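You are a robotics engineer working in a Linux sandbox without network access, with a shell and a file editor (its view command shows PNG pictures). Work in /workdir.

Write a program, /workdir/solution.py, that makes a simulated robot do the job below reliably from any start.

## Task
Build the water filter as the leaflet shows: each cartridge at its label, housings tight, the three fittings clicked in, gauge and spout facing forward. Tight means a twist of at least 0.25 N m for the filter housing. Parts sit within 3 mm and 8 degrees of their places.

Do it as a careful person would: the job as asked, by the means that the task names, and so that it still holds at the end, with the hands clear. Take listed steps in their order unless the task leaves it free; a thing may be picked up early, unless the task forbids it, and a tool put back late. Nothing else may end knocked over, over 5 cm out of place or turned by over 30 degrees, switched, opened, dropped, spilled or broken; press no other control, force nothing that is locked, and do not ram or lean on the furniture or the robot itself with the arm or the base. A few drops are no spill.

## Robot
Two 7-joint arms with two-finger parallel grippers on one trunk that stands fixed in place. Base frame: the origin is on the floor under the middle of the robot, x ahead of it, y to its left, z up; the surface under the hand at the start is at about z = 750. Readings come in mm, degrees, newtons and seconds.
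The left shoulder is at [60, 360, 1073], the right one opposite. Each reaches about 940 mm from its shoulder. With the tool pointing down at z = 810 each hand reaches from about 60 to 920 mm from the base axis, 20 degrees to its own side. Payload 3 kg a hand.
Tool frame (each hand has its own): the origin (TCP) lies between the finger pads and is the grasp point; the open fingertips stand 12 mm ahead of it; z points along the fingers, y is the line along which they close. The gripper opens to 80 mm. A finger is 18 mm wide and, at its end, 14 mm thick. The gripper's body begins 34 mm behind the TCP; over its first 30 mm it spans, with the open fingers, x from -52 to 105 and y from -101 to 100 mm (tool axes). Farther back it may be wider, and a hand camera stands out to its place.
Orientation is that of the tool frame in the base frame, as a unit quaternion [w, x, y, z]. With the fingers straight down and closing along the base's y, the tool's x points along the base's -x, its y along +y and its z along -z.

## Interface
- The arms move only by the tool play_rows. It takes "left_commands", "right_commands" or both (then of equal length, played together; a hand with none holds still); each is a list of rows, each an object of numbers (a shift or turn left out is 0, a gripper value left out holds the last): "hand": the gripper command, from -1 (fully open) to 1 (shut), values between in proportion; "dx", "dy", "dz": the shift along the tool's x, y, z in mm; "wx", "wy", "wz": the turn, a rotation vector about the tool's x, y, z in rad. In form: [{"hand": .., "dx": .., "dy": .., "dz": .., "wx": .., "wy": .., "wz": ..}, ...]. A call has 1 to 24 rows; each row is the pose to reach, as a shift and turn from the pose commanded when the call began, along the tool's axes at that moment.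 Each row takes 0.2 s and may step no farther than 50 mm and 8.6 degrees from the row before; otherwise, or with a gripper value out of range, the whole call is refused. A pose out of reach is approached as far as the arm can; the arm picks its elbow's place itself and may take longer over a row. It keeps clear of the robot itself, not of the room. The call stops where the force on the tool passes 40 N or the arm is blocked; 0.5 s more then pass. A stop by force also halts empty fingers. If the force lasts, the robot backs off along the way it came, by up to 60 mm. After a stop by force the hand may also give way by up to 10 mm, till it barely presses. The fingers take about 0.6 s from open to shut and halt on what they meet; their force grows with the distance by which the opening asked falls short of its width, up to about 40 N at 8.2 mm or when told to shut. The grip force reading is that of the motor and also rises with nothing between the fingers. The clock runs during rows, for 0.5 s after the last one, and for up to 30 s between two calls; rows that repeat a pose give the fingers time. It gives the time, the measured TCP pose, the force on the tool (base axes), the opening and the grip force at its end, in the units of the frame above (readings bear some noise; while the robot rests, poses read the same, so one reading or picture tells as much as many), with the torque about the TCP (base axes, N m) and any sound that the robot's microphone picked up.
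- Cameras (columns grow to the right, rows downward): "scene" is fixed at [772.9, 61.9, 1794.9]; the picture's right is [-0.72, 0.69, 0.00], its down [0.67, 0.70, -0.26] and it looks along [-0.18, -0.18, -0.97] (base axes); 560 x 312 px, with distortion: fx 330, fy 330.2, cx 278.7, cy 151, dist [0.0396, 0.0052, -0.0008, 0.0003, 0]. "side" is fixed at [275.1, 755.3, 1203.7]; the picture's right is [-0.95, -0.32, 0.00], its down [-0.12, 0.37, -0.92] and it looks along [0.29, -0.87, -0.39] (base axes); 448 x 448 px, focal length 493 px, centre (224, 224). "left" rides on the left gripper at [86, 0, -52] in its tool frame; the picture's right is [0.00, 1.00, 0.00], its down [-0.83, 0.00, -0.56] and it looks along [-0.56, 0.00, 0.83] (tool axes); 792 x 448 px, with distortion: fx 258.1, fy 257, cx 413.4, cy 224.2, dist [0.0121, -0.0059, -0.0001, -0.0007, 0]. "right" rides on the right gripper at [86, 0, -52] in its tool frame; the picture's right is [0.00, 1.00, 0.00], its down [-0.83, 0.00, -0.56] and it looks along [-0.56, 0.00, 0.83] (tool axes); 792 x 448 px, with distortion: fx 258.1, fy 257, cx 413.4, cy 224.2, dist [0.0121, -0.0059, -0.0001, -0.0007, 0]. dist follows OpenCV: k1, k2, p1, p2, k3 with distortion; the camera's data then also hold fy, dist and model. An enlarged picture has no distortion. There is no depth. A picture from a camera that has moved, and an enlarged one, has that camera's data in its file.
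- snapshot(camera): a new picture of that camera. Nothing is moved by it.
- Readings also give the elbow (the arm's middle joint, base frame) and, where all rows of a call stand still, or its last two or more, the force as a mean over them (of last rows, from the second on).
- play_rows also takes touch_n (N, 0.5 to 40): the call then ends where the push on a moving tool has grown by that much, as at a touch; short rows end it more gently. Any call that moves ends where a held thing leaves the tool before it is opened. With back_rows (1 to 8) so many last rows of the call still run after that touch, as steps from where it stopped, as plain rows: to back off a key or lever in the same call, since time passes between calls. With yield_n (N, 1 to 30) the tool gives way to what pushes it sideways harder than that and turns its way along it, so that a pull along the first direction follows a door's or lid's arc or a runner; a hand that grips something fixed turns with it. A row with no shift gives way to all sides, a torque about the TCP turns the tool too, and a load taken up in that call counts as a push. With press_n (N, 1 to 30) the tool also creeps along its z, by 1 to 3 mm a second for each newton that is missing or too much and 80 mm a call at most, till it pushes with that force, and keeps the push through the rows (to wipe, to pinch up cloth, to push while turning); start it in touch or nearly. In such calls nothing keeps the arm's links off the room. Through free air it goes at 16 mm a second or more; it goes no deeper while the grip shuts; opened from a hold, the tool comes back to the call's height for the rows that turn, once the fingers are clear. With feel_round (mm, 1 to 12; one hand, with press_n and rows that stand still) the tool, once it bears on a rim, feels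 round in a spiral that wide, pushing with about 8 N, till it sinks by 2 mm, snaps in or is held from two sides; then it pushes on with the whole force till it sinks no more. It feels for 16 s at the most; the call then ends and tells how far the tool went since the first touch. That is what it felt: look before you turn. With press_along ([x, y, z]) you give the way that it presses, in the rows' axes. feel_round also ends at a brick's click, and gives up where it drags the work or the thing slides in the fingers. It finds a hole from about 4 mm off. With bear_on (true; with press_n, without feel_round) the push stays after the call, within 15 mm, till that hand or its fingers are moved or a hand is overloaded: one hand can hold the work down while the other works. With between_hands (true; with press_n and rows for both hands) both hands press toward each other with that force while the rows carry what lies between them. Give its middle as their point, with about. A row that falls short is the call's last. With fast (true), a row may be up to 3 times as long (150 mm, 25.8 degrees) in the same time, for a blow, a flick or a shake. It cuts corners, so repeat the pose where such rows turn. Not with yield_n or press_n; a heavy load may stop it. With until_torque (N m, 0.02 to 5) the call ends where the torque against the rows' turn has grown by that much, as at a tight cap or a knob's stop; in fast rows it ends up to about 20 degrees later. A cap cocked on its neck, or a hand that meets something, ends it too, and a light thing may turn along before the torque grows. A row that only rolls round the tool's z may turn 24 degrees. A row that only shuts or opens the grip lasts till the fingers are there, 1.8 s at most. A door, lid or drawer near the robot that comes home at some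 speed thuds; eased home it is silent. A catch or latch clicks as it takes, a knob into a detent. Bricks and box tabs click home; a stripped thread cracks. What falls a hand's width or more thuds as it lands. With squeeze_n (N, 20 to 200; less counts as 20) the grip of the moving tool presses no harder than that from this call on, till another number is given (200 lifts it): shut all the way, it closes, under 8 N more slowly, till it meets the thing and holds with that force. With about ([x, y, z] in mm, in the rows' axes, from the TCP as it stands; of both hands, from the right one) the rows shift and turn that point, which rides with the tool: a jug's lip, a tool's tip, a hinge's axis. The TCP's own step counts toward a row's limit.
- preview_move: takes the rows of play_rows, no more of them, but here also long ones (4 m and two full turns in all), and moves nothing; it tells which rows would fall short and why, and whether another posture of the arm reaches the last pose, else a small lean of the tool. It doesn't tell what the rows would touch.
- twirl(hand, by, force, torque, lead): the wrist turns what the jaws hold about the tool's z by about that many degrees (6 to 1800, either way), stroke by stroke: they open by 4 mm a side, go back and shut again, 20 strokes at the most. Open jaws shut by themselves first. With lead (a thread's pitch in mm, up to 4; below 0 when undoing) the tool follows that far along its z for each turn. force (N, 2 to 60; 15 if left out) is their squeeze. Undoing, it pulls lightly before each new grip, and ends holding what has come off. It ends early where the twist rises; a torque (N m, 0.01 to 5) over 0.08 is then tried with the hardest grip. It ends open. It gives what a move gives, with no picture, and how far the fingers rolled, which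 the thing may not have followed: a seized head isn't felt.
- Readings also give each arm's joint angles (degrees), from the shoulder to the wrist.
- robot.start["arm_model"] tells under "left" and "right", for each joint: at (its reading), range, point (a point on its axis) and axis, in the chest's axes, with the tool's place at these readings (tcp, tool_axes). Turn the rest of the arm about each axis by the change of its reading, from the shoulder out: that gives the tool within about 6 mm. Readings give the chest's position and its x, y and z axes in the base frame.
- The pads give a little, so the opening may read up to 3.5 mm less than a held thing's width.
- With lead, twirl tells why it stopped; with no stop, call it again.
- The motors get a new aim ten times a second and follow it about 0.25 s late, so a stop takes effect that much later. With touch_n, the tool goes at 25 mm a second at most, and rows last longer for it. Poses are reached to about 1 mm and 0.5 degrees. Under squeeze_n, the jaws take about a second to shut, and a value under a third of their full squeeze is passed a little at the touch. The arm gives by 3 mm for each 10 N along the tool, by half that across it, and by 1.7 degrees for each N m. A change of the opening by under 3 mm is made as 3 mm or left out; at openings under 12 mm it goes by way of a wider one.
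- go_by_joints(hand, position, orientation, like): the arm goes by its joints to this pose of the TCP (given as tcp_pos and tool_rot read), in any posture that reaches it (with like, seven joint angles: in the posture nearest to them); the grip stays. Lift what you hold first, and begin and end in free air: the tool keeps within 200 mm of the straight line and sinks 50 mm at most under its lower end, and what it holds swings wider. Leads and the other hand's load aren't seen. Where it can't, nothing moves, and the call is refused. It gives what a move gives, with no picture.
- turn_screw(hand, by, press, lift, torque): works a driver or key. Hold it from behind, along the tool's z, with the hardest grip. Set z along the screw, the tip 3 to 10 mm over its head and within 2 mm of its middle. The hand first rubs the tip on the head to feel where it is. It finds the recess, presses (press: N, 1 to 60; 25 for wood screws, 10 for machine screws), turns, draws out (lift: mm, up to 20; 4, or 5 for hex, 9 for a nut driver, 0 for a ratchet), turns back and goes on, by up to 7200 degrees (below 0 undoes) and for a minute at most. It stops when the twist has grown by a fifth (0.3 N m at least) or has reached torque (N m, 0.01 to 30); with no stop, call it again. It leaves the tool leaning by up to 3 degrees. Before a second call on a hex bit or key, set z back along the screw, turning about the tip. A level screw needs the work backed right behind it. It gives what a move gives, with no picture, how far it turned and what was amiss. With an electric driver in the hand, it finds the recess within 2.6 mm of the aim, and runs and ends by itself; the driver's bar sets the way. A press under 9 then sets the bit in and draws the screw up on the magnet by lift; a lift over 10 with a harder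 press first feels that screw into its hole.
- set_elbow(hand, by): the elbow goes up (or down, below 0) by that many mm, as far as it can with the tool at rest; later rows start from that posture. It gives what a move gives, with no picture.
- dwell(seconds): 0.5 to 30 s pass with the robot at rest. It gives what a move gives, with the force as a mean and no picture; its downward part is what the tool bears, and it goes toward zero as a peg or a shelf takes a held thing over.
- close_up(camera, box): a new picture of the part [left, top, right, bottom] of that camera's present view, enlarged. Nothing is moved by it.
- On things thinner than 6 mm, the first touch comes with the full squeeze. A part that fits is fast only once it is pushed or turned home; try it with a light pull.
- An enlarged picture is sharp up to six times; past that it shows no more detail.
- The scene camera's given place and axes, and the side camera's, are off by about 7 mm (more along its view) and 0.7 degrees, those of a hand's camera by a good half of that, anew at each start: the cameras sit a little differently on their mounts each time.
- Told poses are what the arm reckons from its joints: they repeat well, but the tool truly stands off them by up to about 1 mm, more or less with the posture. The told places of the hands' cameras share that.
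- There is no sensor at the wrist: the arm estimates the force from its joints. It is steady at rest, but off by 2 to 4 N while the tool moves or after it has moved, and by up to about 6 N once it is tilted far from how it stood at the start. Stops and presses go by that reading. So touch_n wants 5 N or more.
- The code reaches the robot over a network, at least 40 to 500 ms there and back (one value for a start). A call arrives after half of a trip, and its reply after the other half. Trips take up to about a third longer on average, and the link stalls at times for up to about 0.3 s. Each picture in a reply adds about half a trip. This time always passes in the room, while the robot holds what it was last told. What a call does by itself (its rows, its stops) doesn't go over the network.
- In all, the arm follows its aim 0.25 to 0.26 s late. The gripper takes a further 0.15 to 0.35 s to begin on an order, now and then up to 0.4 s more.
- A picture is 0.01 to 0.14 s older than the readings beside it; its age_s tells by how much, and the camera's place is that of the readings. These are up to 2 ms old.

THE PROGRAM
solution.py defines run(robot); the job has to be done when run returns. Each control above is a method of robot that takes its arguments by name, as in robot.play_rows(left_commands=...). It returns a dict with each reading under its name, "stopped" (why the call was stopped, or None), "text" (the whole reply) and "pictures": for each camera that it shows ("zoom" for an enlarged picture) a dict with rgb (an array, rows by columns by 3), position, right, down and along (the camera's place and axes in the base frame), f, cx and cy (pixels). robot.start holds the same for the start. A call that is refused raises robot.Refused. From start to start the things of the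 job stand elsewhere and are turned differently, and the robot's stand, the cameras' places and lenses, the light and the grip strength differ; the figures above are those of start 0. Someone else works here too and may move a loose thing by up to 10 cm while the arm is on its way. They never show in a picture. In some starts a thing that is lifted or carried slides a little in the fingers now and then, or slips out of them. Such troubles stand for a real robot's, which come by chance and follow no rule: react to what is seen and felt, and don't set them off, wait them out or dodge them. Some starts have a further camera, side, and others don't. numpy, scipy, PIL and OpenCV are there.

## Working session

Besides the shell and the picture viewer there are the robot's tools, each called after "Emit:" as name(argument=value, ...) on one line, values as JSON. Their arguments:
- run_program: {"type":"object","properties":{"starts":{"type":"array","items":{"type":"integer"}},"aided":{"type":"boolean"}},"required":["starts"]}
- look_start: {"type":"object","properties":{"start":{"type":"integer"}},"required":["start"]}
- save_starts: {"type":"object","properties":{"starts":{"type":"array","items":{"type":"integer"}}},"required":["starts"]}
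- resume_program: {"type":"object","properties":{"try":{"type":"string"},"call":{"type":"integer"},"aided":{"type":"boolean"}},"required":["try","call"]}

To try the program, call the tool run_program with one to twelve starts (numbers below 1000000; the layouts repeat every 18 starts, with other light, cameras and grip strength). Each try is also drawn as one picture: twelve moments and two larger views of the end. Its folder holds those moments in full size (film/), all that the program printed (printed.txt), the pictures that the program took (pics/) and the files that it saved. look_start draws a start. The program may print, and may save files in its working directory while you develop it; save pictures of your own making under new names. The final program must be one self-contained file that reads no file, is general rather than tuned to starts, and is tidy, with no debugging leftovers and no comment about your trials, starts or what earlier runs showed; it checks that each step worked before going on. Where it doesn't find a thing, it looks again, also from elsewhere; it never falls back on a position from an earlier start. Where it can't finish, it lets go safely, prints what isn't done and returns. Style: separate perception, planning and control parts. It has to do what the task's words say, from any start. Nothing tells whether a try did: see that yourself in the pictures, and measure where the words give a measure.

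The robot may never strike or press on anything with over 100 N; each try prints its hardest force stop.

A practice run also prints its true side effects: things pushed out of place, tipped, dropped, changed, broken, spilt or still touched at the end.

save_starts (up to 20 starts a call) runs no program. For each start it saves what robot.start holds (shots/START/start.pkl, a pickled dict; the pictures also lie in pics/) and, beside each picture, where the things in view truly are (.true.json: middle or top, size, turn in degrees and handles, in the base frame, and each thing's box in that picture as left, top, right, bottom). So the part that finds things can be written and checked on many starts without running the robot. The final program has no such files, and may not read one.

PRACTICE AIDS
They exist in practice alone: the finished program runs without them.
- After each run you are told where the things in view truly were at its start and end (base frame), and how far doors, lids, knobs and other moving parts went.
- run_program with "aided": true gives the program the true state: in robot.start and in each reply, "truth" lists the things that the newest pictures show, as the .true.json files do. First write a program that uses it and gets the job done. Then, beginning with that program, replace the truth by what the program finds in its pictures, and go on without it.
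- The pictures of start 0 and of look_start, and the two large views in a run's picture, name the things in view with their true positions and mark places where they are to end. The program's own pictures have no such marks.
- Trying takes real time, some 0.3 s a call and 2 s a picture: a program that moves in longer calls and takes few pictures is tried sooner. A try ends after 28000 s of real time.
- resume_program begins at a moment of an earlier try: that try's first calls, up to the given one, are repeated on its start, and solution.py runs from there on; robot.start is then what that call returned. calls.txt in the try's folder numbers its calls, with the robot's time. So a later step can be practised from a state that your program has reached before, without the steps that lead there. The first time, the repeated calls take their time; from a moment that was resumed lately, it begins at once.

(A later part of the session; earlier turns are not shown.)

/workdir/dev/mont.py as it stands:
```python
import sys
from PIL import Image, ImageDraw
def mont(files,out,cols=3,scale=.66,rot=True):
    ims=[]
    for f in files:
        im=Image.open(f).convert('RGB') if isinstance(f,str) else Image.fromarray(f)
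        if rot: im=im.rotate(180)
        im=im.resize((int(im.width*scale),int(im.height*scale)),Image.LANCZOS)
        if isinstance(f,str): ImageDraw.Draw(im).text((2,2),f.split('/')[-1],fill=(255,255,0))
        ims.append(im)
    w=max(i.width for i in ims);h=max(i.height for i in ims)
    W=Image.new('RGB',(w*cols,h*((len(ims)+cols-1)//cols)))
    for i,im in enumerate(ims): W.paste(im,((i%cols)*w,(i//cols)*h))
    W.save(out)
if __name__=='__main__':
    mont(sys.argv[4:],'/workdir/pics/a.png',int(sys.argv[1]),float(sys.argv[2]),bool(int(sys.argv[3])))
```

Emit:
run_program(starts=[3,13], aided=true)

```text
start 3: the program ran to its end; ended at 73 s after 38 calls; force stops 0; side effects: none; picture: runs/012_start3/film.png
truly, at the start (base frame, mm): sealing ring middle [495.0, 150.0, 765.0], turned -90.0 degrees; sediment cartridge middle [750.0, 221.0, 793.0], turned 136.0 degrees; end cap middle [632.0, 370.0, 761.0], turned 87.0 degrees; sealing ring middle [495.0, 65.0, 765.0], turned -90.0 degrees; carbon cartridge middle [630.0, 280.0, 793.0], turned -90.0 degrees; end cap middle [560.0, 354.0, 761.0], turned -30.0 degrees; sealing ring middle [495.0, -20.0, 765.0], turned -90.0 degrees; mineral cartridge middle [710.0, 360.0, 793.0], turned -90.0 degrees; end cap middle [544.0, 220.0, 761.0], turned -170.0 degrees; filter housing middle [700.0, -150.0, 802.0], turned -90.0 degrees; filter housing middle [730.0, -232.0, 783.0], turned -87.0 degrees; filter housing middle [584.0, -190.0, 783.0], turned 21.0 degrees; hose connector middle [568.0, 292.0, 763.0], turned 11.0 degrees; pressure gauge middle [465.0, 320.0, 787.0], turned -90.0 degrees; spout middle [492.0, -170.0, 815.0], turned -90.0 degrees; leaflet middle [870.0,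 -175.0, 883.0], turned -90.0 degrees
truly, at the end (base frame, mm): sealing ring middle [495.0, 150.0, 765.0], turned -90.0 degrees; sediment cartridge middle [750.0, 221.0, 793.0], turned 136.0 degrees; end cap middle [632.0, 370.0, 761.0], turned 87.0 degrees; sealing ring middle [495.0, 65.0, 765.0], turned -90.0 degrees; carbon cartridge middle [630.0, 280.0, 793.0], turned -90.0 degrees; end cap middle [560.0, 354.0, 761.0], turned -30.0 degrees; sealing ring middle [495.0, -20.0, 765.0], turned -90.0 degrees; mineral cartridge middle [710.0, 360.0, 793.0], turned -90.0 degrees; end cap middle [544.0, 220.0, 761.0], turned -170.0 degrees; filter housing middle [700.0, -150.0, 802.0], turned -90.0 degrees; filter housing middle [730.0, -232.0, 783.0], turned -87.0 degrees; filter housing middle [584.0, -190.0, 783.0], turned 21.0 degrees; hose connector middle [568.0, 292.0, 763.0], turned 11.0 degrees; pressure gauge middle [677.0, 205.0, 813.0], turned -90.0 degrees; spout middle [597.0, -75.0, 842.0], turned -90.0 degrees; filter base middle [641.0, 65.0, 783.0], turned -90.0 degrees
wall 19:52:35
grip l t 8.9 [464.6 320.8 806. ] F [-0.1, 0.9, 1.9] M [0.03, -0.16, -0.22] w 15.5 g 35.9 
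lift l t 11.3 [464.5 320.2 900.1] F [-1.0, 1.3, 0.5] M [0.1, 0.03, -0.21] w 15.5 g 35.5 
([675.0, 204.0, 841.0], -90.0, 0)
push6 l t 21.5 [676.5 205.7 833.4] F [-0.2, 0.9, 1.7] M [-0.05, -0.1, 0.06] w 15.5 g 36.0 ['stopped in row 21 (left hand): TOUCH']
([677.0, 205.0, 814.0], -90.0, 0)
push12 l t 24.0 [676.7 205.7 833.4] F [0.1, 1.6, 2.1] M [-0.11, 0.03, 0.08] w 15.5 g 36.2 ['stopped in row 8 (left hand): TOUCH']
([677.0, 205.0, 814.0], -90.0, 0)
push20 l t 26.6 [676.8 205.6 833.1] F [-2.0, 2.4, 14.6] M [-0.13, 0.13, 0.05] w 15.5 g 35.8 
([677.0, 205.0, 814.0], -90.0, 0)
push30 l t 29.0 [677.2 205.6 831.9] F [-7.9, 5.1, 27.8] M [-0.02, 0.18, 0.02] w 15.5 g 36.2 ['heard: snap']
([677.0, 205.0, 813.0], -90.0, 0)
turn l t 31.2 [677.2 205.1 830.1] F [-4.8, 4.4, 24.8] M [0.01, 0.18, -1.35] w 21.8 g 35.7 
([677.0, 205.0, 813.0], -90.0, 0)
turn l t 32.7 [677.5 204.3 828.3] F [-4.2, 0.7, 19.7] M [-0.07, 0.09, -0.61] w 15.8 g 35.8 
([677.0, 205.0, 813.0], -90.0, 0)
pull l t 35.4 [677.4 204.3 828.3] F [3.2, -1.3, 3.7] M [-0.09, -0.08, -0.66] w 15.8 g 35.9 
([677.0, 205.0, 813.0], -90.0, 0)
grip l t 37.2 [677.3 204.4 828.2] F [-1.6, 0.2, 1.0] M [0.01, 0.08, -0.18] w 39.5 g 0.1 
([677.0, 205.0, 813.0], -90.0, 0)
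grip r t 49.4 [ 515.9 -169.8  860.7] F [0.6, 1.3, -0.5] M [-0.18, 0.14, 0.17] w 9.2 g 36.5 
([492.0, -170.0, 815.0], -90.0, 1)
lift r t 51.3 [ 515.7 -170.5  930.6] F [-0.4, 0.7, -1.2] M [-0.17, 0.0, 0.15] w 9.2 g 35.6 
([594.0, -75.0, 869.0], -90.0, 2)
push6 r t 61.2 [618.1 -74.8 887.7] F [1.0, 0.2, 0.8] M [-0.05, -0.04, 0.26] w 9.2 g 36.1 ['stopped in row 22 (right hand): TOUCH']
([595.0, -75.0, 842.0], -90.0, 2)
push12 r t 63.6 [618.  -74.5 887.3] F [0.0, 0.4, 10.7] M [-0.21, 0.14, 0.19] w 9.2 g 35.9 
([595.0, -75.0, 842.0], -90.0, 2)
push20 r t 65.9 [620.9 -75.1 886.5] F [4.7, 0.5, 20.2] M [-0.34, 0.24, 0.16] w 9.2 g 36.3 ['heard: snap']
([597.0, -75.0, 842.0], -90.0, 0)
push30 r t 68.0 [620.8 -75.  886.5] F [0.6, -1.8, 29.8] M [-0.33, 0.23, 0.16] w 9.2 g 36.5 
([597.0, -75.0, 842.0], -90.0, 0)
grip r t 71.0 [620.8 -75.  886.5] F [0.2, 1.9, -0.4] M [-0.27, 0.04, 0.18] w 40.2 g 0.2 
([597.0, -75.0, 842.0], -90.0, 0)
wall 19:54:58 142.63427901268005

start 13: the program ran to its end; ended at 61 s after 38 calls; force stops 0; side effects: none; picture: runs/012_start13/film.png
truly, at the start (base frame, mm): sealing ring middle [495.0, 150.0, 765.0], turned -90.0 degrees; sediment cartridge middle [770.0, 275.0, 792.0], turned -78.0 degrees; end cap middle [604.0, 362.0, 761.0], turned 0.0 degrees; sealing ring middle [495.0, 65.0, 765.0], turned -90.0 degrees; carbon cartridge middle [598.0, 274.0, 793.0], turned -113.0 degrees; end cap middle [545.0, 365.0, 761.0], turned -90.0 degrees; sealing ring middle [495.0, -20.0, 765.0], turned -90.0 degrees; mineral cartridge middle [727.0, 368.0, 793.0], turned -65.0 degrees; end cap middle [528.0, 296.0, 761.0], turned 5.0 degrees; filter housing middle [700.0, -150.0, 802.0], turned -90.0 degrees; filter housing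 middle [715.0, -218.0, 783.0], turned -179.0 degrees; filter housing middle [620.0, -192.0, 802.0], turned -90.0 degrees; hose connector middle [436.0, 219.0, 763.0], turned -45.0 degrees; pressure gauge middle [465.0, 320.0, 787.0], turned -90.0 degrees; spout middle [492.0, -170.0, 815.0], turned -90.0 degrees; filter base middle [641.0, 65.0, 783.0], turned -90.0 degrees
truly, at the end (base frame, mm): sealing ring middle [495.0, 150.0, 765.0], turned -90.0 degrees; sediment cartridge middle [770.0, 275.0, 792.0], turned -75.0 degrees; end cap middle [604.0, 362.0, 761.0], turned 0.0 degrees; sealing ring middle [495.0, 65.0, 765.0], turned -90.0 degrees; carbon cartridge middle [598.0, 274.0, 793.0], turned -113.0 degrees; end cap middle [545.0, 365.0, 761.0], turned -90.0 degrees; sealing ring middle [495.0, -20.0, 765.0], turned -90.0 degrees; mineral cartridge middle [727.0, 368.0, 793.0], turned -66.0 degrees; end cap middle [528.0, 296.0, 761.0], turned 5.0 degrees; filter housing middle [700.0, -150.0, 802.0], turned -90.0 degrees; filter housing middle [715.0, -218.0, 783.0], turned -179.0 degrees; filter housing middle [620.0, -192.0, 802.0], turned -90.0 degrees; hose connector middle [436.0, 219.0, 763.0], turned -45.0 degrees; pressure gauge middle [677.0, 205.0, 813.0], turned -90.0 degrees; spout middle [596.0, -75.0, 842.0], turned -90.0 degrees; filter base middle [641.0, 65.0, 783.0], turned -90.0 degrees
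wall 19:52:35
grip l t 7.2 [465.3 320.4 806.8] F [1.5, 1.5, 0.9] M [-0.07, 0.12, 0.25] w 15.6 g 35.1 
lift l t 9.2 [464.6 320.4 899.8] F [-0.2, -0.8, 0.2] M [0.21, 0.08, -0.03] w 15.6 g 35.3 
([675.0, 205.0, 840.0], -90.0, 0)
push6 l t 16.8 [676.8 205.1 843.1] F [2.5, -0.5, 1.5] M [0.08, 0.16, 0.12] w 15.6 g 34.9 ['stopped in row 11 (left hand): TOUCH']
([677.0, 205.0, 824.0], -90.0, 0)
push12 l t 21.2 [676.7 204.8 833.7] F [0.7, -0.1, -0.4] M [0.06, 0.04, 0.17] w 15.6 g 34.8 ['stopped in row 18 (left hand): TOUCH']
([677.0, 205.0, 814.0], -90.0, 0)
push20 l t 23.3 [676.9 204.6 833.4] F [-1.8, 1.7, 14.7] M [0.17, 0.27, 0.13] w 15.6 g 34.6 
([677.0, 205.0, 814.0], -90.0, 0)
push30 l t 25.5 [677.2 205.  832.4] F [-6.7, 3.8, 26.8] M [0.16, 0.32, 0.16] w 15.6 g 34.7 ['heard: snap']
([677.0, 205.0, 813.0], -90.0, 0)
turn l t 26.8 [677.2 204.8 830.1] F [-4.0, 2.9, 22.8] M [-0.14, 0.43, -1.06] w 21.7 g 35.2 
([677.0, 205.0, 813.0], -90.0, 0)
turn l t 28.1 [677.2 203.7 828.4] F [-2.3, 1.3, 20.0] M [-0.17, -0.02, -0.09] w 15.8 g 35.4 
([677.0, 205.0, 813.0], -90.0, 0)
pull l t 30.2 [677.1 203.8 828.4] F [5.1, -1.4, 4.4] M [-0.13, -0.09, -0.19] w 15.8 g 35.0 
([677.0, 205.0, 813.0], -90.0, 0)
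grip l t 32.2 [677.  203.7 828.3] F [0.6, 1.1, 1.1] M [-0.02, 0.1, 0.16] w 39.5 g 0.1 
([677.0, 205.0, 813.0], -90.0, 0)
grip r t 41.7 [ 516.4 -170.   861.8] F [-0.1, 1.1, 1.6] M [-0.05, -0.1, 0.04] w 9.3 g 34.8 
([493.0, -170.0, 815.0], -90.0, 1)
lift r t 43.2 [ 515.6 -170.   929.7] F [1.1, 0.2, -0.2] M [-0.02, 0.05, -0.18] w 9.3 g 35.2 
([594.0, -75.0, 868.0], -90.0, 1)
push6 r t 50.8 [618.2 -75.4 888.9] F [0.1, 0.8, 1.9] M [-0.13, -0.01, 0.04] w 9.3 g 35.1 ['stopped in row 20 (right hand): TOUCH']
([595.0, -75.0, 842.0], -90.0, 2)
push12 r t 53.1 [619.2 -75.1 887.8] F [2.8, 0.3, -1.3] M [0.07, -0.15, 0.0] w 9.3 g 34.7 ['stopped in row 8 (right hand): TOUCH']
([595.0, -75.0, 841.0], -90.0, 1)
push20 r t 55.0 [620.3 -75.3 887.3] F [5.6, -0.3, 11.6] M [-0.16, 0.18, -0.04] w 9.3 g 35.3 ['heard: snap']
([596.0, -75.0, 842.0], -90.0, 0)
push30 r t 57.0 [620.3 -75.2 887.3] F [0.9, -2.7, 23.2] M [-0.21, 0.37, -0.05] w 9.3 g 34.9 
([596.0, -75.0, 842.0], -90.0, 0)
grip r t 59.5 [620.4 -75.3 887.3] F [1.0, 0.5, 1.1] M [-0.15, 0.09, -0.03] w 40.3 g 0.0 
([596.0, -75.0, 842.0], -90.0, 0)
wall 19:54:25 110.60535526275635
```

```bash
cd /workdir; for d in $(ls -d runs/* | tail -2); do sed 's/\.0,/,/g; s/\.0\]/]/g' $d/printed.txt | cut -c1-200| head -21; done; python3 dev/mont.py 2 .8 1 $(ls -d runs/* | tail -1)/pics/*zoom.png
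```

```text
wall 19:52:35
grip l t 7.2 [465.3 320.4 806.8] F [1.5, 1.5, 0.9] M [-0.07, 0.12, 0.25] w 15.6 g 35.1 
lift l t 9.2 [464.6 320.4 899.8] F [-0.2, -0.8, 0.2] M [0.21, 0.08, -0.03] w 15.6 g 35.3 
([675, 205, 840], -90, 0)
push6 l t 16.8 [676.8 205.1 843.1] F [2.5, -0.5, 1.5] M [0.08, 0.16, 0.12] w 15.6 g 34.9 ['stopped in row 11 (left hand): TOUCH']
([677, 205, 824], -90, 0)
push12 l t 21.2 [676.7 204.8 833.7] F [0.7, -0.1, -0.4] M [0.06, 0.04, 0.17] w 15.6 g 34.8 ['stopped in row 18 (left hand): TOUCH']
([677, 205, 814], -90, 0)
push20 l t 23.3 [676.9 204.6 833.4] F [-1.8, 1.7, 14.7] M [0.17, 0.27, 0.13] w 15.6 g 34.6 
([677, 205, 814], -90, 0)
push30 l t 25.5 [677.2 205.  832.4] F [-6.7, 3.8, 26.8] M [0.16, 0.32, 0.16] w 15.6 g 34.7 ['heard: snap']
([677, 205, 813], -90, 0)
turn l t 26.8 [677.2 204.8 830.1] F [-4, 2.9, 22.8] M [-0.14, 0.43, -1.06] w 21.7 g 35.2 
([677, 205, 813], -90, 0)
turn l t 28.1 [677.2 203.7 828.4] F [-2.3, 1.3, 20] M [-0.17, -0.02, -0.09] w 15.8 g 35.4 
([677, 205, 813], -90, 0)
pull l t 30.2 [677.1 203.8 828.4] F [5.1, -1.4, 4.4] M [-0.13, -0.09, -0.19] w 15.8 g 35.0 
([677, 205, 813], -90, 0)
grip l t 32.2 [677.  203.7 828.3] F [0.6, 1.1, 1.1] M [-0.02, 0.1, 0.16] w 39.5 g 0.1 
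([677, 205, 813], -90, 0)
grip r t 41.7 [ 516.4 -170.   861.8] F [-0.1, 1.1, 1.6] M [-0.05, -0.1, 0.04] w 9.3 g 34.8 
wall 19:52:35
grip l t 8.9 [464.6 320.8 806. ] F [-0.1, 0.9, 1.9] M [0.03, -0.16, -0.22] w 15.5 g 35.9 
lift l t 11.3 [464.5 320.2 900.1] F [-1, 1.3, 0.5] M [0.1, 0.03, -0.21] w 15.5 g 35.5 
([675, 204, 841], -90, 0)
push6 l t 21.5 [676.5 205.7 833.4] F [-0.2, 0.9, 1.7] M [-0.05, -0.1, 0.06] w 15.5 g 36.0 ['stopped in row 21 (left hand): TOUCH']
([677, 205, 814], -90, 0)
push12 l t 24.0 [676.7 205.7 833.4] F [0.1, 1.6, 2.1] M [-0.11, 0.03, 0.08] w 15.5 g 36.2 ['stopped in row 8 (left hand): TOUCH']
([677, 205, 814], -90, 0)
push20 l t 26.6 [676.8 205.6 833.1] F [-2, 2.4, 14.6] M [-0.13, 0.13, 0.05] w 15.5 g 35.8 
([677, 205, 814], -90, 0)
push30 l t 29.0 [677.2 205.6 831.9] F [-7.9, 5.1, 27.8] M [-0.02, 0.18, 0.02] w 15.5 g 36.2 ['heard: snap']
([677, 205, 813], -90, 0)
turn l t 31.2 [677.2 205.1 830.1] F [-4.8, 4.4, 24.8] M [0.01, 0.18, -1.35] w 21.8 g 35.7 
([677, 205, 813], -90, 0)
turn l t 32.7 [677.5 204.3 828.3] F [-4.2, 0.7, 19.7] M [-0.07, 0.09, -0.61] w 15.8 g 35.8 
([677, 205, 813], -90, 0)
pull l t 35.4 [677.4 204.3 828.3] F [3.2, -1.3, 3.7] M [-0.09, -0.08, -0.66] w 15.8 g 35.9 
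([677, 205, 813], -90, 0)
grip l t 37.2 [677.3 204.4 828.2] F [-1.6, 0.2, 1] M [0.01, 0.08, -0.18] w 39.5 g 0.1 
([677, 205, 813], -90, 0)
grip r t 49.4 [ 515.9 -169.8  860.7] F [0.6, 1.3, -0.5] M [-0.18, 0.14, 0.17] w 9.2 g 36.5 
```

View /workdir/pics/a.png

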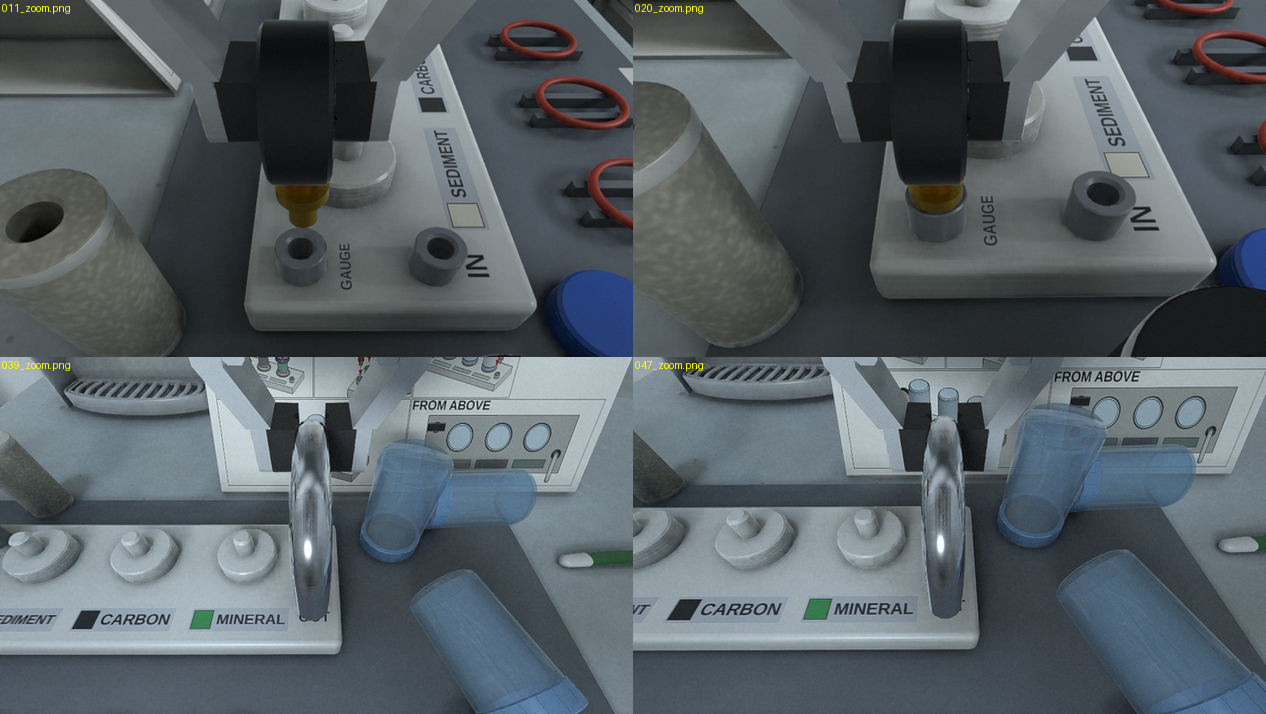

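```bash
cd /workdir && ls && ls dev runs && cat dev/lib1.py
```

```text
dev
pics
runs
shots
solution.py
start0
dev:
eng.py
he2.pkl
lib0.py
lib1.py
meas.py
mont.py
t1.py
t2.py
t3.py
t4.py
t5.py

runs:
002_start0
003_start0
004_start2
005_start1
006_start1
007_start3
008_start1
009_start1
010_start1
011_start1
012_start13
012_start3
import time, math, pickle
import numpy as np, cv2
from scipy.spatial.transform import Rotation as Rot
def quat_R(q): return Rot.from_quat([q[1],q[2],q[3],q[0]]).as_matrix()
def rz(a): return Rot.from_euler('z',a,degrees=True).as_matrix()
def ry(a): return Rot.from_euler('y',a,degrees=True).as_matrix()
def rx(a): return Rot.from_euler('x',a,degrees=True).as_matrix()
DOWN=np.diag([-1.,1,-1])
A=np.array
SKIP=('t:','left_','right_','chest','left j','right j')
def extra(rep): return [l for l in rep['text'].split('\n') if not l.startswith(SKIP)]
class H:
    def __init__(s,robot,side):
        s.r=robot; s.side=side; s.take(robot.start)
    def take(s,rep,tag=None):
        s.rep=rep; s.p=np.array(rep[s.side+'_tcp_pos']); s.R=quat_R(rep[s.side+'_tool_rot'])
        if tag: print(tag,s.side[0],'t',rep['t'],s.p,'F',rep[s.side+'_ft_force'],'M',rep[s.side+'_ft_torque'],'w',rep[s.side+'_grip_width'],'g',rep[s.side+'_grasp_force'],[e.replace('the force on the tool changed by as much as was asked','TOUCH').split('; the commanded')[0] for e in extra(rep)] or '')
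        return rep
    def rows(s,rows,tag=None,**kw): return s.take(s.r.play_rows(**{s.side+'_commands':rows},**kw),tag)
    def go(s,p,R=None,hand=None,step=45,tag=None,**kw):
        R=s.R if R is None else R
        while True:
            d=s.R.T@(np.array(p,float)-s.p); w=Rot.from_matrix(s.R.T@R).as_rotvec()
            n=max(1,math.ceil(np.linalg.norm(d)/step),math.ceil(np.degrees(np.linalg.norm(w))/8))
            rows=[]
            for i in range(1,min(n,24)+1):
                f=i/n; row=dict(zip(('dx','dy','dz','wx','wy','wz'),map(float,np.r_[d*f,w*f])))
                if hand is not None: row['hand']=hand
                rows.append(row)
            rep=s.rows(rows,tag,**kw)
            if rep['stopped'] and not tag: print('STOP',rep['stopped'],s.p)
            if n<=24 or rep['stopped']: return rep
    def fine(s,p,R=None,**kw):
        R=s.R if R is None else R
        s.go(p,R,**kw); s.go(p,R)
    def grip(s,w,tag='grip',**kw): return s.rows([{'hand':float(np.clip(1-w/40,-1,1))}],tag,**kw)
    def aim(s,target,dist,yaw,pitch):
        R=rz(yaw)@ry(-pitch)@ry(34.1)@DOWN
        along=R@np.array([-.561,0,.828]); c=np.array(target)-dist*along
        return s.go(c-R@np.array([86,0,-52]),R)
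    def zoom(h,target,half):
        c=h.p+h.R@np.array([86,0,-52]); d=h.R.T@(np.array(target)-c)
        z=d@[-.561,0,.828]; u=413.4+258*d[1]/z; v=224.2+257*(d@[-.828,0,-.561])/z
        w=max(66,258*half/z)
        return h.r.close_up(camera=h.side,box=[int(max(0,u-w)),int(max(0,v-w*.565)),int(min(792,u+w)),int(min(448,v+w*.565))])
def tr(rep,name):
    return [(t['centre'],t['yaw'],t['tilt']) for t in rep['truth'] if name in t['name']]
```

```bash
cd /workdir && cat dev/eng.py && cat dev/meas.py && cat dev/t3.py && cat dev/t4.py
```

```text
import numpy as np, cv2, math
from scipy.spatial.transform import Rotation as Rot
from scipy.optimize import least_squares
def unit(v): return v/np.maximum(np.linalg.norm(v,axis=-1,keepdims=True),1e-12)
I3=np.eye(3)
def circle(z,r,n):
    a=np.arange(n)*2*np.pi/n; c,s=np.cos(a),np.sin(a)
    return np.c_[r*c,r*s,np.full(n,z)],np.c_[-s,c,0*a]
def lathe(sections,rims,eye,R=I3,t=np.zeros(3),n=40):
    e=(eye-t)@R; P=[];T=[]
    for z,r in rims:
        p,q=circle(z,r,n);P.append(p);T.append(q)
    d=math.hypot(e[0],e[1]); a0=math.atan2(e[1],e[0])
    for z0,z1,r0,r1,k in sections:
        sl=(r1-r0)/(z1-z0); c=(r0+sl*(e[2]-z0))/d
        for sg in(-1,1):
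            a=a0+sg*math.acos(max(-1,min(1,c))); f=(np.arange(k)+.5)/k
            r=r0+(r1-r0)*f
            P.append(np.c_[r*math.cos(a),r*math.sin(a),z0+(z1-z0)*f]);T.append(np.tile(unit(np.array([sl*math.cos(a),sl*math.sin(a),1])),(k,1)))
    return np.vstack(P)@R.T+t,np.vstack(T)@R.T
def tube(path,tan,r,eye):
    v=eye-path; v=v-tan*np.sum(v*tan,1,keepdims=True); d=np.linalg.norm(v,axis=1,keepdims=True); v/=d
    s=np.cross(tan,v); c=r/d; q=np.sqrt(1-c*c)
    return np.vstack([path+r*(c*v+q*s),path+r*(c*v-q*s)]),np.vstack([tan,tan])
def poly(pts,k,closed=True):
    pts=np.array(pts,float);P=[];T=[]
    for a,b in zip(pts,np.roll(pts,-1,0)) if closed else zip(pts[:-1],pts[1:]):
        f=(np.arange(k)+1)/(k+1);P.append(a+np.outer(f,b-a));T.append(np.tile(unit(b-a),(k,1)))
    return np.vstack(P),np.vstack(T)
def hidden(P,eye,cyls):
    h=np.zeros(len(P),bool); D=eye-P
    for a,b,r in cyls:
        a=np.array(a,float);L=np.linalg.norm(b-a);u=(b-a)/L;p=P-a
        pz=p@u;dz=D@u;pr=p-np.outer(pz,u);dr=D-np.outer(dz,u)
        A=(dr*dr).sum(1)+1e-12;B=(pr*dr).sum(1);C=(pr*pr).sum(1)-(r-.25)**2
        disc=B*B-A*C;sq=np.sqrt(np.maximum(disc,0))
        dz=np.where(abs(dz)<1e-9,1e-9,dz);t0=(.25-pz)/dz;t1=(L-.25-pz)/dz
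        lo=np.maximum(np.maximum((-B-sq)/A,np.minimum(t0,t1)),0);hi=np.minimum((-B+sq)/A,np.maximum(t0,t1))
        h|=(disc>0)&(hi>lo)
    return h
def peaks(img,uv,nrm,L):
    s=np.arange(-L-1,L+2);tg=nrm[:,::-1]*[1,-1]
    pr=0
    for o in(-2,0,2):
        m=(uv[:,None]+s[None,:,None]*nrm[:,None]+o*tg[:,None]).astype(np.float32)
        pr=pr+cv2.remap(img,m[...,0],m[...,1],cv2.INTER_LINEAR,borderMode=cv2.BORDER_REPLICATE)/3
    g=np.linalg.norm(pr[:,2:]-pr[:,:-2],axis=2)
    l,c,r=g[:,:-2],g[:,1:-1],g[:,2:]
    ok=(c>=l)&(c>r)
    pos=s[2:-2]+np.where(ok,.5*(l-r)/np.minimum(l-2*c+r,-1e-9),0)
    return pos,np.where(ok,c,0)
def fit(model,x0,views,sig,prior=None,verbose=False):
    """model(x,view)->P,T,cyls ; may alter the view"""
    x=np.array(x0,float); x0=x.copy()
    for v in views:
        if not hasattr(v,'img'): v.img=cv2.GaussianBlur(np.log(v.rgb.astype(np.float32)+25),(0,0),1.)
    for sg in sig:
        M=[]
        for v in views:
            P,T,cy=model(x,v); uv=v.proj(P); tg=unit(v.proj(P+T*.1)-uv); nr=tg[:,::-1]*[1,-1]
            k=v.f/np.median(np.linalg.norm(P-v.C,axis=1))
            ok=~hidden(P,v.C,cy)&(uv>3).all(1)&(uv<np.array(v.rgb.shape[1::-1])-4).all(1)
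            s=max(sg*k,1.)
            pos,st=peaks(v.img,uv,nr,int(3*s)+3)
            w=st**2/(st**2+.12**2)*np.exp(-.5*(pos/s)**2)
            j=w.argmax(1);i=np.arange(len(j)); W=w[i,j]; W=W/(W+.1)*ok
            M.append((uv+nr*pos[i,j][:,None],nr,np.sqrt(W)/k,ok)); 
        def res(x):
            r=[((v.proj(model(x,v)[0])-m[0])*m[1]).sum(1)*m[2] for v,m in zip(views,M)]
            return np.concatenate(r+([(x-x0)/prior*.3] if prior is not None else []))
        s=least_squares(res,x,loss='soft_l1',f_scale=sg/2,x_scale='jac',max_nfev=6); x=s.x
        if verbose: print(sg,np.round(x,2))
    return x
def draw(model,x,v):
    P,T,cy=model(x,v); im=v.rgb.copy(); ok=~hidden(P,v.C,cy)
    for u in v.proj(P)[ok]:
        if np.all(abs(u)<5000): cv2.circle(im,(int(u[0]*16),int(u[1]*16)),14,(255,255,0),-1,cv2.LINE_AA,4)
    return im
import json,glob,numpy as np,cv2,pickle
from scipy.spatial.transform import Rotation as Rot
from scipy.optimize import least_squares
class V:
    def __init__(s,f):
        s.name=f; d=json.load(open(f.replace('.png','.json'))); s.d=d
        s.rgb=cv2.imread(f)[...,::-1].copy()
        s.C0=np.array(d['position']); s.R0=np.array([d['right'],d['down'],d['along']]).T
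        u,_,vt=np.linalg.svd(s.R0); s.R0=u@vt
        s.f=d['f'];s.cx=d['cx']-.5;s.cy=d['cy']-.5; s.corr(np.zeros(6))
    def corr(s,h):
        s.C=s.C0+s.R0@h[:3]; s.R=s.R0@Rot.from_rotvec(h[3:]).as_matrix(); return s
    def proj(s,P):
        q=(np.atleast_2d(P)-s.C)@s.R; return q[:,:2]/q[:,2:]*s.f+[s.cx,s.cy]
    def ray(s,uv):
        uv=np.atleast_2d(uv); d=np.c_[(uv-[s.cx,s.cy])/s.f,np.ones(len(uv))]@s.R.T
        return d/np.linalg.norm(d,axis=1,keepdims=True)
    def onz(s,uv,z):
        d=s.ray(uv); return s.C+d*((z-s.C[2])/d[:,2])[:,None]
    def rect(s,o,ex,ey,w,h,k):
        X,Y=np.meshgrid(np.arange(int(w*k))/k,np.arange(int(h*k))/k)
        P=np.array(o)+X.reshape(-1,1)*ex+Y.reshape(-1,1)*ey
        uv=s.proj(P).astype(np.float32).reshape(X.shape+(2,))
        return cv2.remap(s.rgb,uv[...,0],uv[...,1],cv2.INTER_CUBIC)
from meas import *
from eng import *
from mont import mont
he=pickle.load(open('he2.pkl','rb'))
D='/workdir/runs/004_start2/pics/'
F=sorted(glob.glob(D+'*zoom.png'))
vs=[V(f).corr(he['left']) for f in F[:8]]+[V(f).corr(he['right']) for f in F[23:29]]
names='x y z sx pitch bossr bossh spr sph portx porty gx pr hr ph lx ly ls'.split()
x0=[741,-36,782.8,14,85,24,14,7.2,26,-19,141,35,10,5.3,12,-39.2,28,7.1]
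def model(x,v):
    X,Y,Z,sx,pit,br,bh,spr,sph,px,py,gx,pr,hr,ph,lx,ly,ls=x[:18]
    o=np.array([X,Y,Z])+x[18+3*v.i:21+3*v.i];P=[];T=[];cy=[]
    def add(a): P.append(a[0]);T.append(a[1])
    for k in(-1,0,1):
        c=o+[sx,k*pit,0]
        add(lathe([(5,12,br,br,3),(bh+2,sph-1,spr,spr,5)],[(bh-1,br),(sph+2,spr-2)],v.C,t=c))
        cy+=[(c,c+[0,0,bh-1],br),(c,c+[0,0,sph],spr)]
        add(poly([o+[lx+a*ls,k*pit+ly+b*ls,0] for a,b in((1,1),(1,-1),(-1,-1),(-1,1))],6))
    for c in([px,py,0],[px,-py,0],[gx,py,0]):
        c=o+c; add(lathe([(1,ph-1,pr,pr,4)],[(0,pr),(ph-.3,pr),(ph-.5,hr)],v.C,t=c,n=24)); cy.append((c,c+[0,0,ph-.7],pr))
    return np.vstack(P),np.vstack(T),cy
for i,v in enumerate(vs): v.i=i
x=fit(model,x0+[0]*3*len(vs),vs,[1.5,1,.7,.5,.3,.3],prior=np.r_[[20]*18,[.3]*3*len(vs)])
print(dict(zip(names,np.round(x,2).tolist())));print(np.round(x[18:].reshape(-1,3),2).tolist())
mont([draw(model,x,vs[i]) for i in(1,4,6,10)],'/workdir/pics/a.png',2,1)
from meas import *
from eng import *
from mont import mont
he=pickle.load(open('he2.pkl','rb'))
D='/workdir/runs/004_start2/pics/'
def vv(ns,side): return [V(D+f'{n:03d}_zoom.png').corr(he[side]) for n in ns]
def rot(yaw,tilt,spin=0): return Rot.from_euler('ZYZ',[yaw,tilt,spin],degrees=True).as_matrix()
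ims=[]
def run(name,vs,d,build,show,sig=[2,1.5,1,.7,.5,.3,.3]):
    ks=list(d); n=len(ks)
    for i,v in enumerate(vs): v.i=i
    def model(x,v):
        p=type('p',(),dict(zip(ks,x))); R=rot(p.yaw,p.tilt); t=np.array([p.x,p.y,p.z])+x[n+3*v.i:n+3+3*v.i]
        a,cy=build(p,(v.C-t)@R)
        P=np.vstack([q[0] for q in a]);T=np.vstack([q[1] for q in a])
        return P@R.T+t,T@R.T,[(R@np.array(a,float)+t,R@np.array(b,float)+t,r) for a,b,r in cy]
    x=fit(model,list(d.values())+[0]*3*len(vs),vs,sig,prior=np.r_[[5]*n,[.15]*3*len(vs)])
    print(name,dict(zip(ks,np.round(x,2).tolist())))
    ims.extend(draw(model,x,vs[i]) for i in show)
Z=lambda z:[0,0,z]
def cart(p,e):
    return [lathe([(p.b,p.L-p.b,p.r,p.r,24)],[(0,p.R),(p.b,p.R),(p.L-p.b,p.R),(p.L,p.R),(p.L,p.h)],e)],[(Z(0),Z(p.L),p.r)]
run('cart',vv([26,34,42],'left'),dict(x=730,y=180,z=755,yaw=0,tilt=0,L=76,b=4,r=19,R=19.5,h=7.5),cart,[0])
def cap(p,e):
    return [lathe([(0,10,p.R,p.R,6)],[(0,p.R),(p.L,p.r)],e)],[(Z(0),Z(p.L-1.5),p.R)]
run('cap',vv([25,33,41],'left'),dict(x=645,y=265,z=755,yaw=0,tilt=0,L=11.5,r=22.5,R=23),cap,[2])
def ring(p,e):
    P,T=circle(0,p.R,60); return [tube(P,T,p.r,e)],[]
run('ring',vv([27,35],'left'),dict(x=595,y=50,z=765,yaw=0,tilt=0,R=26,r=2),ring,[1])
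def conn(p,e):
    return [lathe([(1,p.a,p.rs,p.rs,8),(p.a,p.b,p.rf,p.rf,3),(p.b,p.c,p.rb,p.rb,10),(p.L-5,p.L,p.r1,p.r2,4),(p.L-10,p.L-5,p.r1,p.r2,4)],[(0,p.rs-1),(p.a,p.rf),(p.c,p.rb),(p.L,p.r2)],e)],[(Z(0),Z(p.a),p.rs),(Z(p.a),Z(p.c),p.rb),(Z(p.c),Z(p.L),p.r2)]
a=np.radians(-124)
run('conn',vv([24,32,40],'left'),dict(x=554-23*np.cos(a),y=262-23*np.sin(a),z=764,yaw=-124,tilt=92,a=11,b=15,c=31,L=46,rs=5,rf=8.5,rb=8,r1=6,r2=4.5),conn,[0,1])
def gauge(p,e):
    Rd=rot(0,90); 
    return [lathe([(p.a,p.b,p.rf,p.rf,4),(p.b,p.c-19,p.rn,p.rn,4)],[(p.a,p.rf),(p.b,p.rf)],e),lathe([(-p.t+1,p.t-1,p.R,p.R,8)],[(-p.t+1,p.R),(p.t-1,p.R),(-p.t,p.rd)],e,Rd,np.array([0,0,p.c]))],[([-p.t+1,0,p.c],[p.t-1,0,p.c],p.R),(Z(p.a),Z(p.b),p.rf),(Z(0),Z(30),p.rn)]
run('gauge',vv([23,31,39],'left'),dict(x=565,y=220,z=756,yaw=0,tilt=0,a=12,b=16,c=43,rf=8.5,rn=5,R=19,t=8,rd=17.5),gauge,[1,2])
def hous(p,e):
    return [lathe([(0,p.b,p.R,p.R,5),(p.b,p.L-4,p.r,p.r,30)],[(0,p.R),(p.b,p.R),(p.b,p.ri),(p.L-2,p.r)],e)],[(Z(0),Z(p.b),p.R)]
run('hous',vv([66,72,78,84],'right'),dict(x=800,y=-250,z=755,yaw=0,tilt=0,b=11,R=28,r=26.5,ri=24,L=95),hous,[2])
a=np.radians(-145-90)
run('hous',vv([65,71,77,83],'right'),dict(x=681-47.5*np.cos(np.radians(-125)),y=-310-47.5*np.sin(np.radians(-125)),z=783,yaw=-125,tilt=90,b=11,R=28,r=26.5,ri=24,L=95),hous,[0],[4,3,2,1,.5,.3])
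def spout(p,e):
    a=np.linspace(0,np.pi/2,8)
    path=[[0,0,z] for z in np.linspace(p.c+2,p.H-p.B,14)]+[[-p.B+p.B*np.cos(t),0,p.H-p.B+p.B*np.sin(t)] for t in a[1:]]+[[-p.W+p.B-p.B*np.sin(t),0,p.H-p.B+p.B*np.cos(t)] for t in a]+[[-p.W,0,z] for z in np.linspace(p.H-p.B,p.E,5)[1:]]
    path=np.array(path);tan=unit(np.gradient(path,axis=0))
    return [tube(path,tan,p.r,e),lathe([(16,p.c,p.R,p.R,10)],[(p.c,p.R)],e),lathe([],[(p.E,p.r)],e,t=np.array([-p.W,0,0]))],[(Z(12),Z(p.c),p.R),(Z(0),Z(95),p.r),([-p.W,0,p.E],[-p.W,0,95],p.r)]
run('spout',vv([64,70,76,82],'right'),dict(x=620,y=-270,z=756,yaw=0,tilt=0,c=42,R=7.5,r=5.5,H=114,B=22,W=56,E=82),spout,[2,3],[4,3,2,1,.5,.3])
mont(ims,'/workdir/pics/a.png',3,.66)
```

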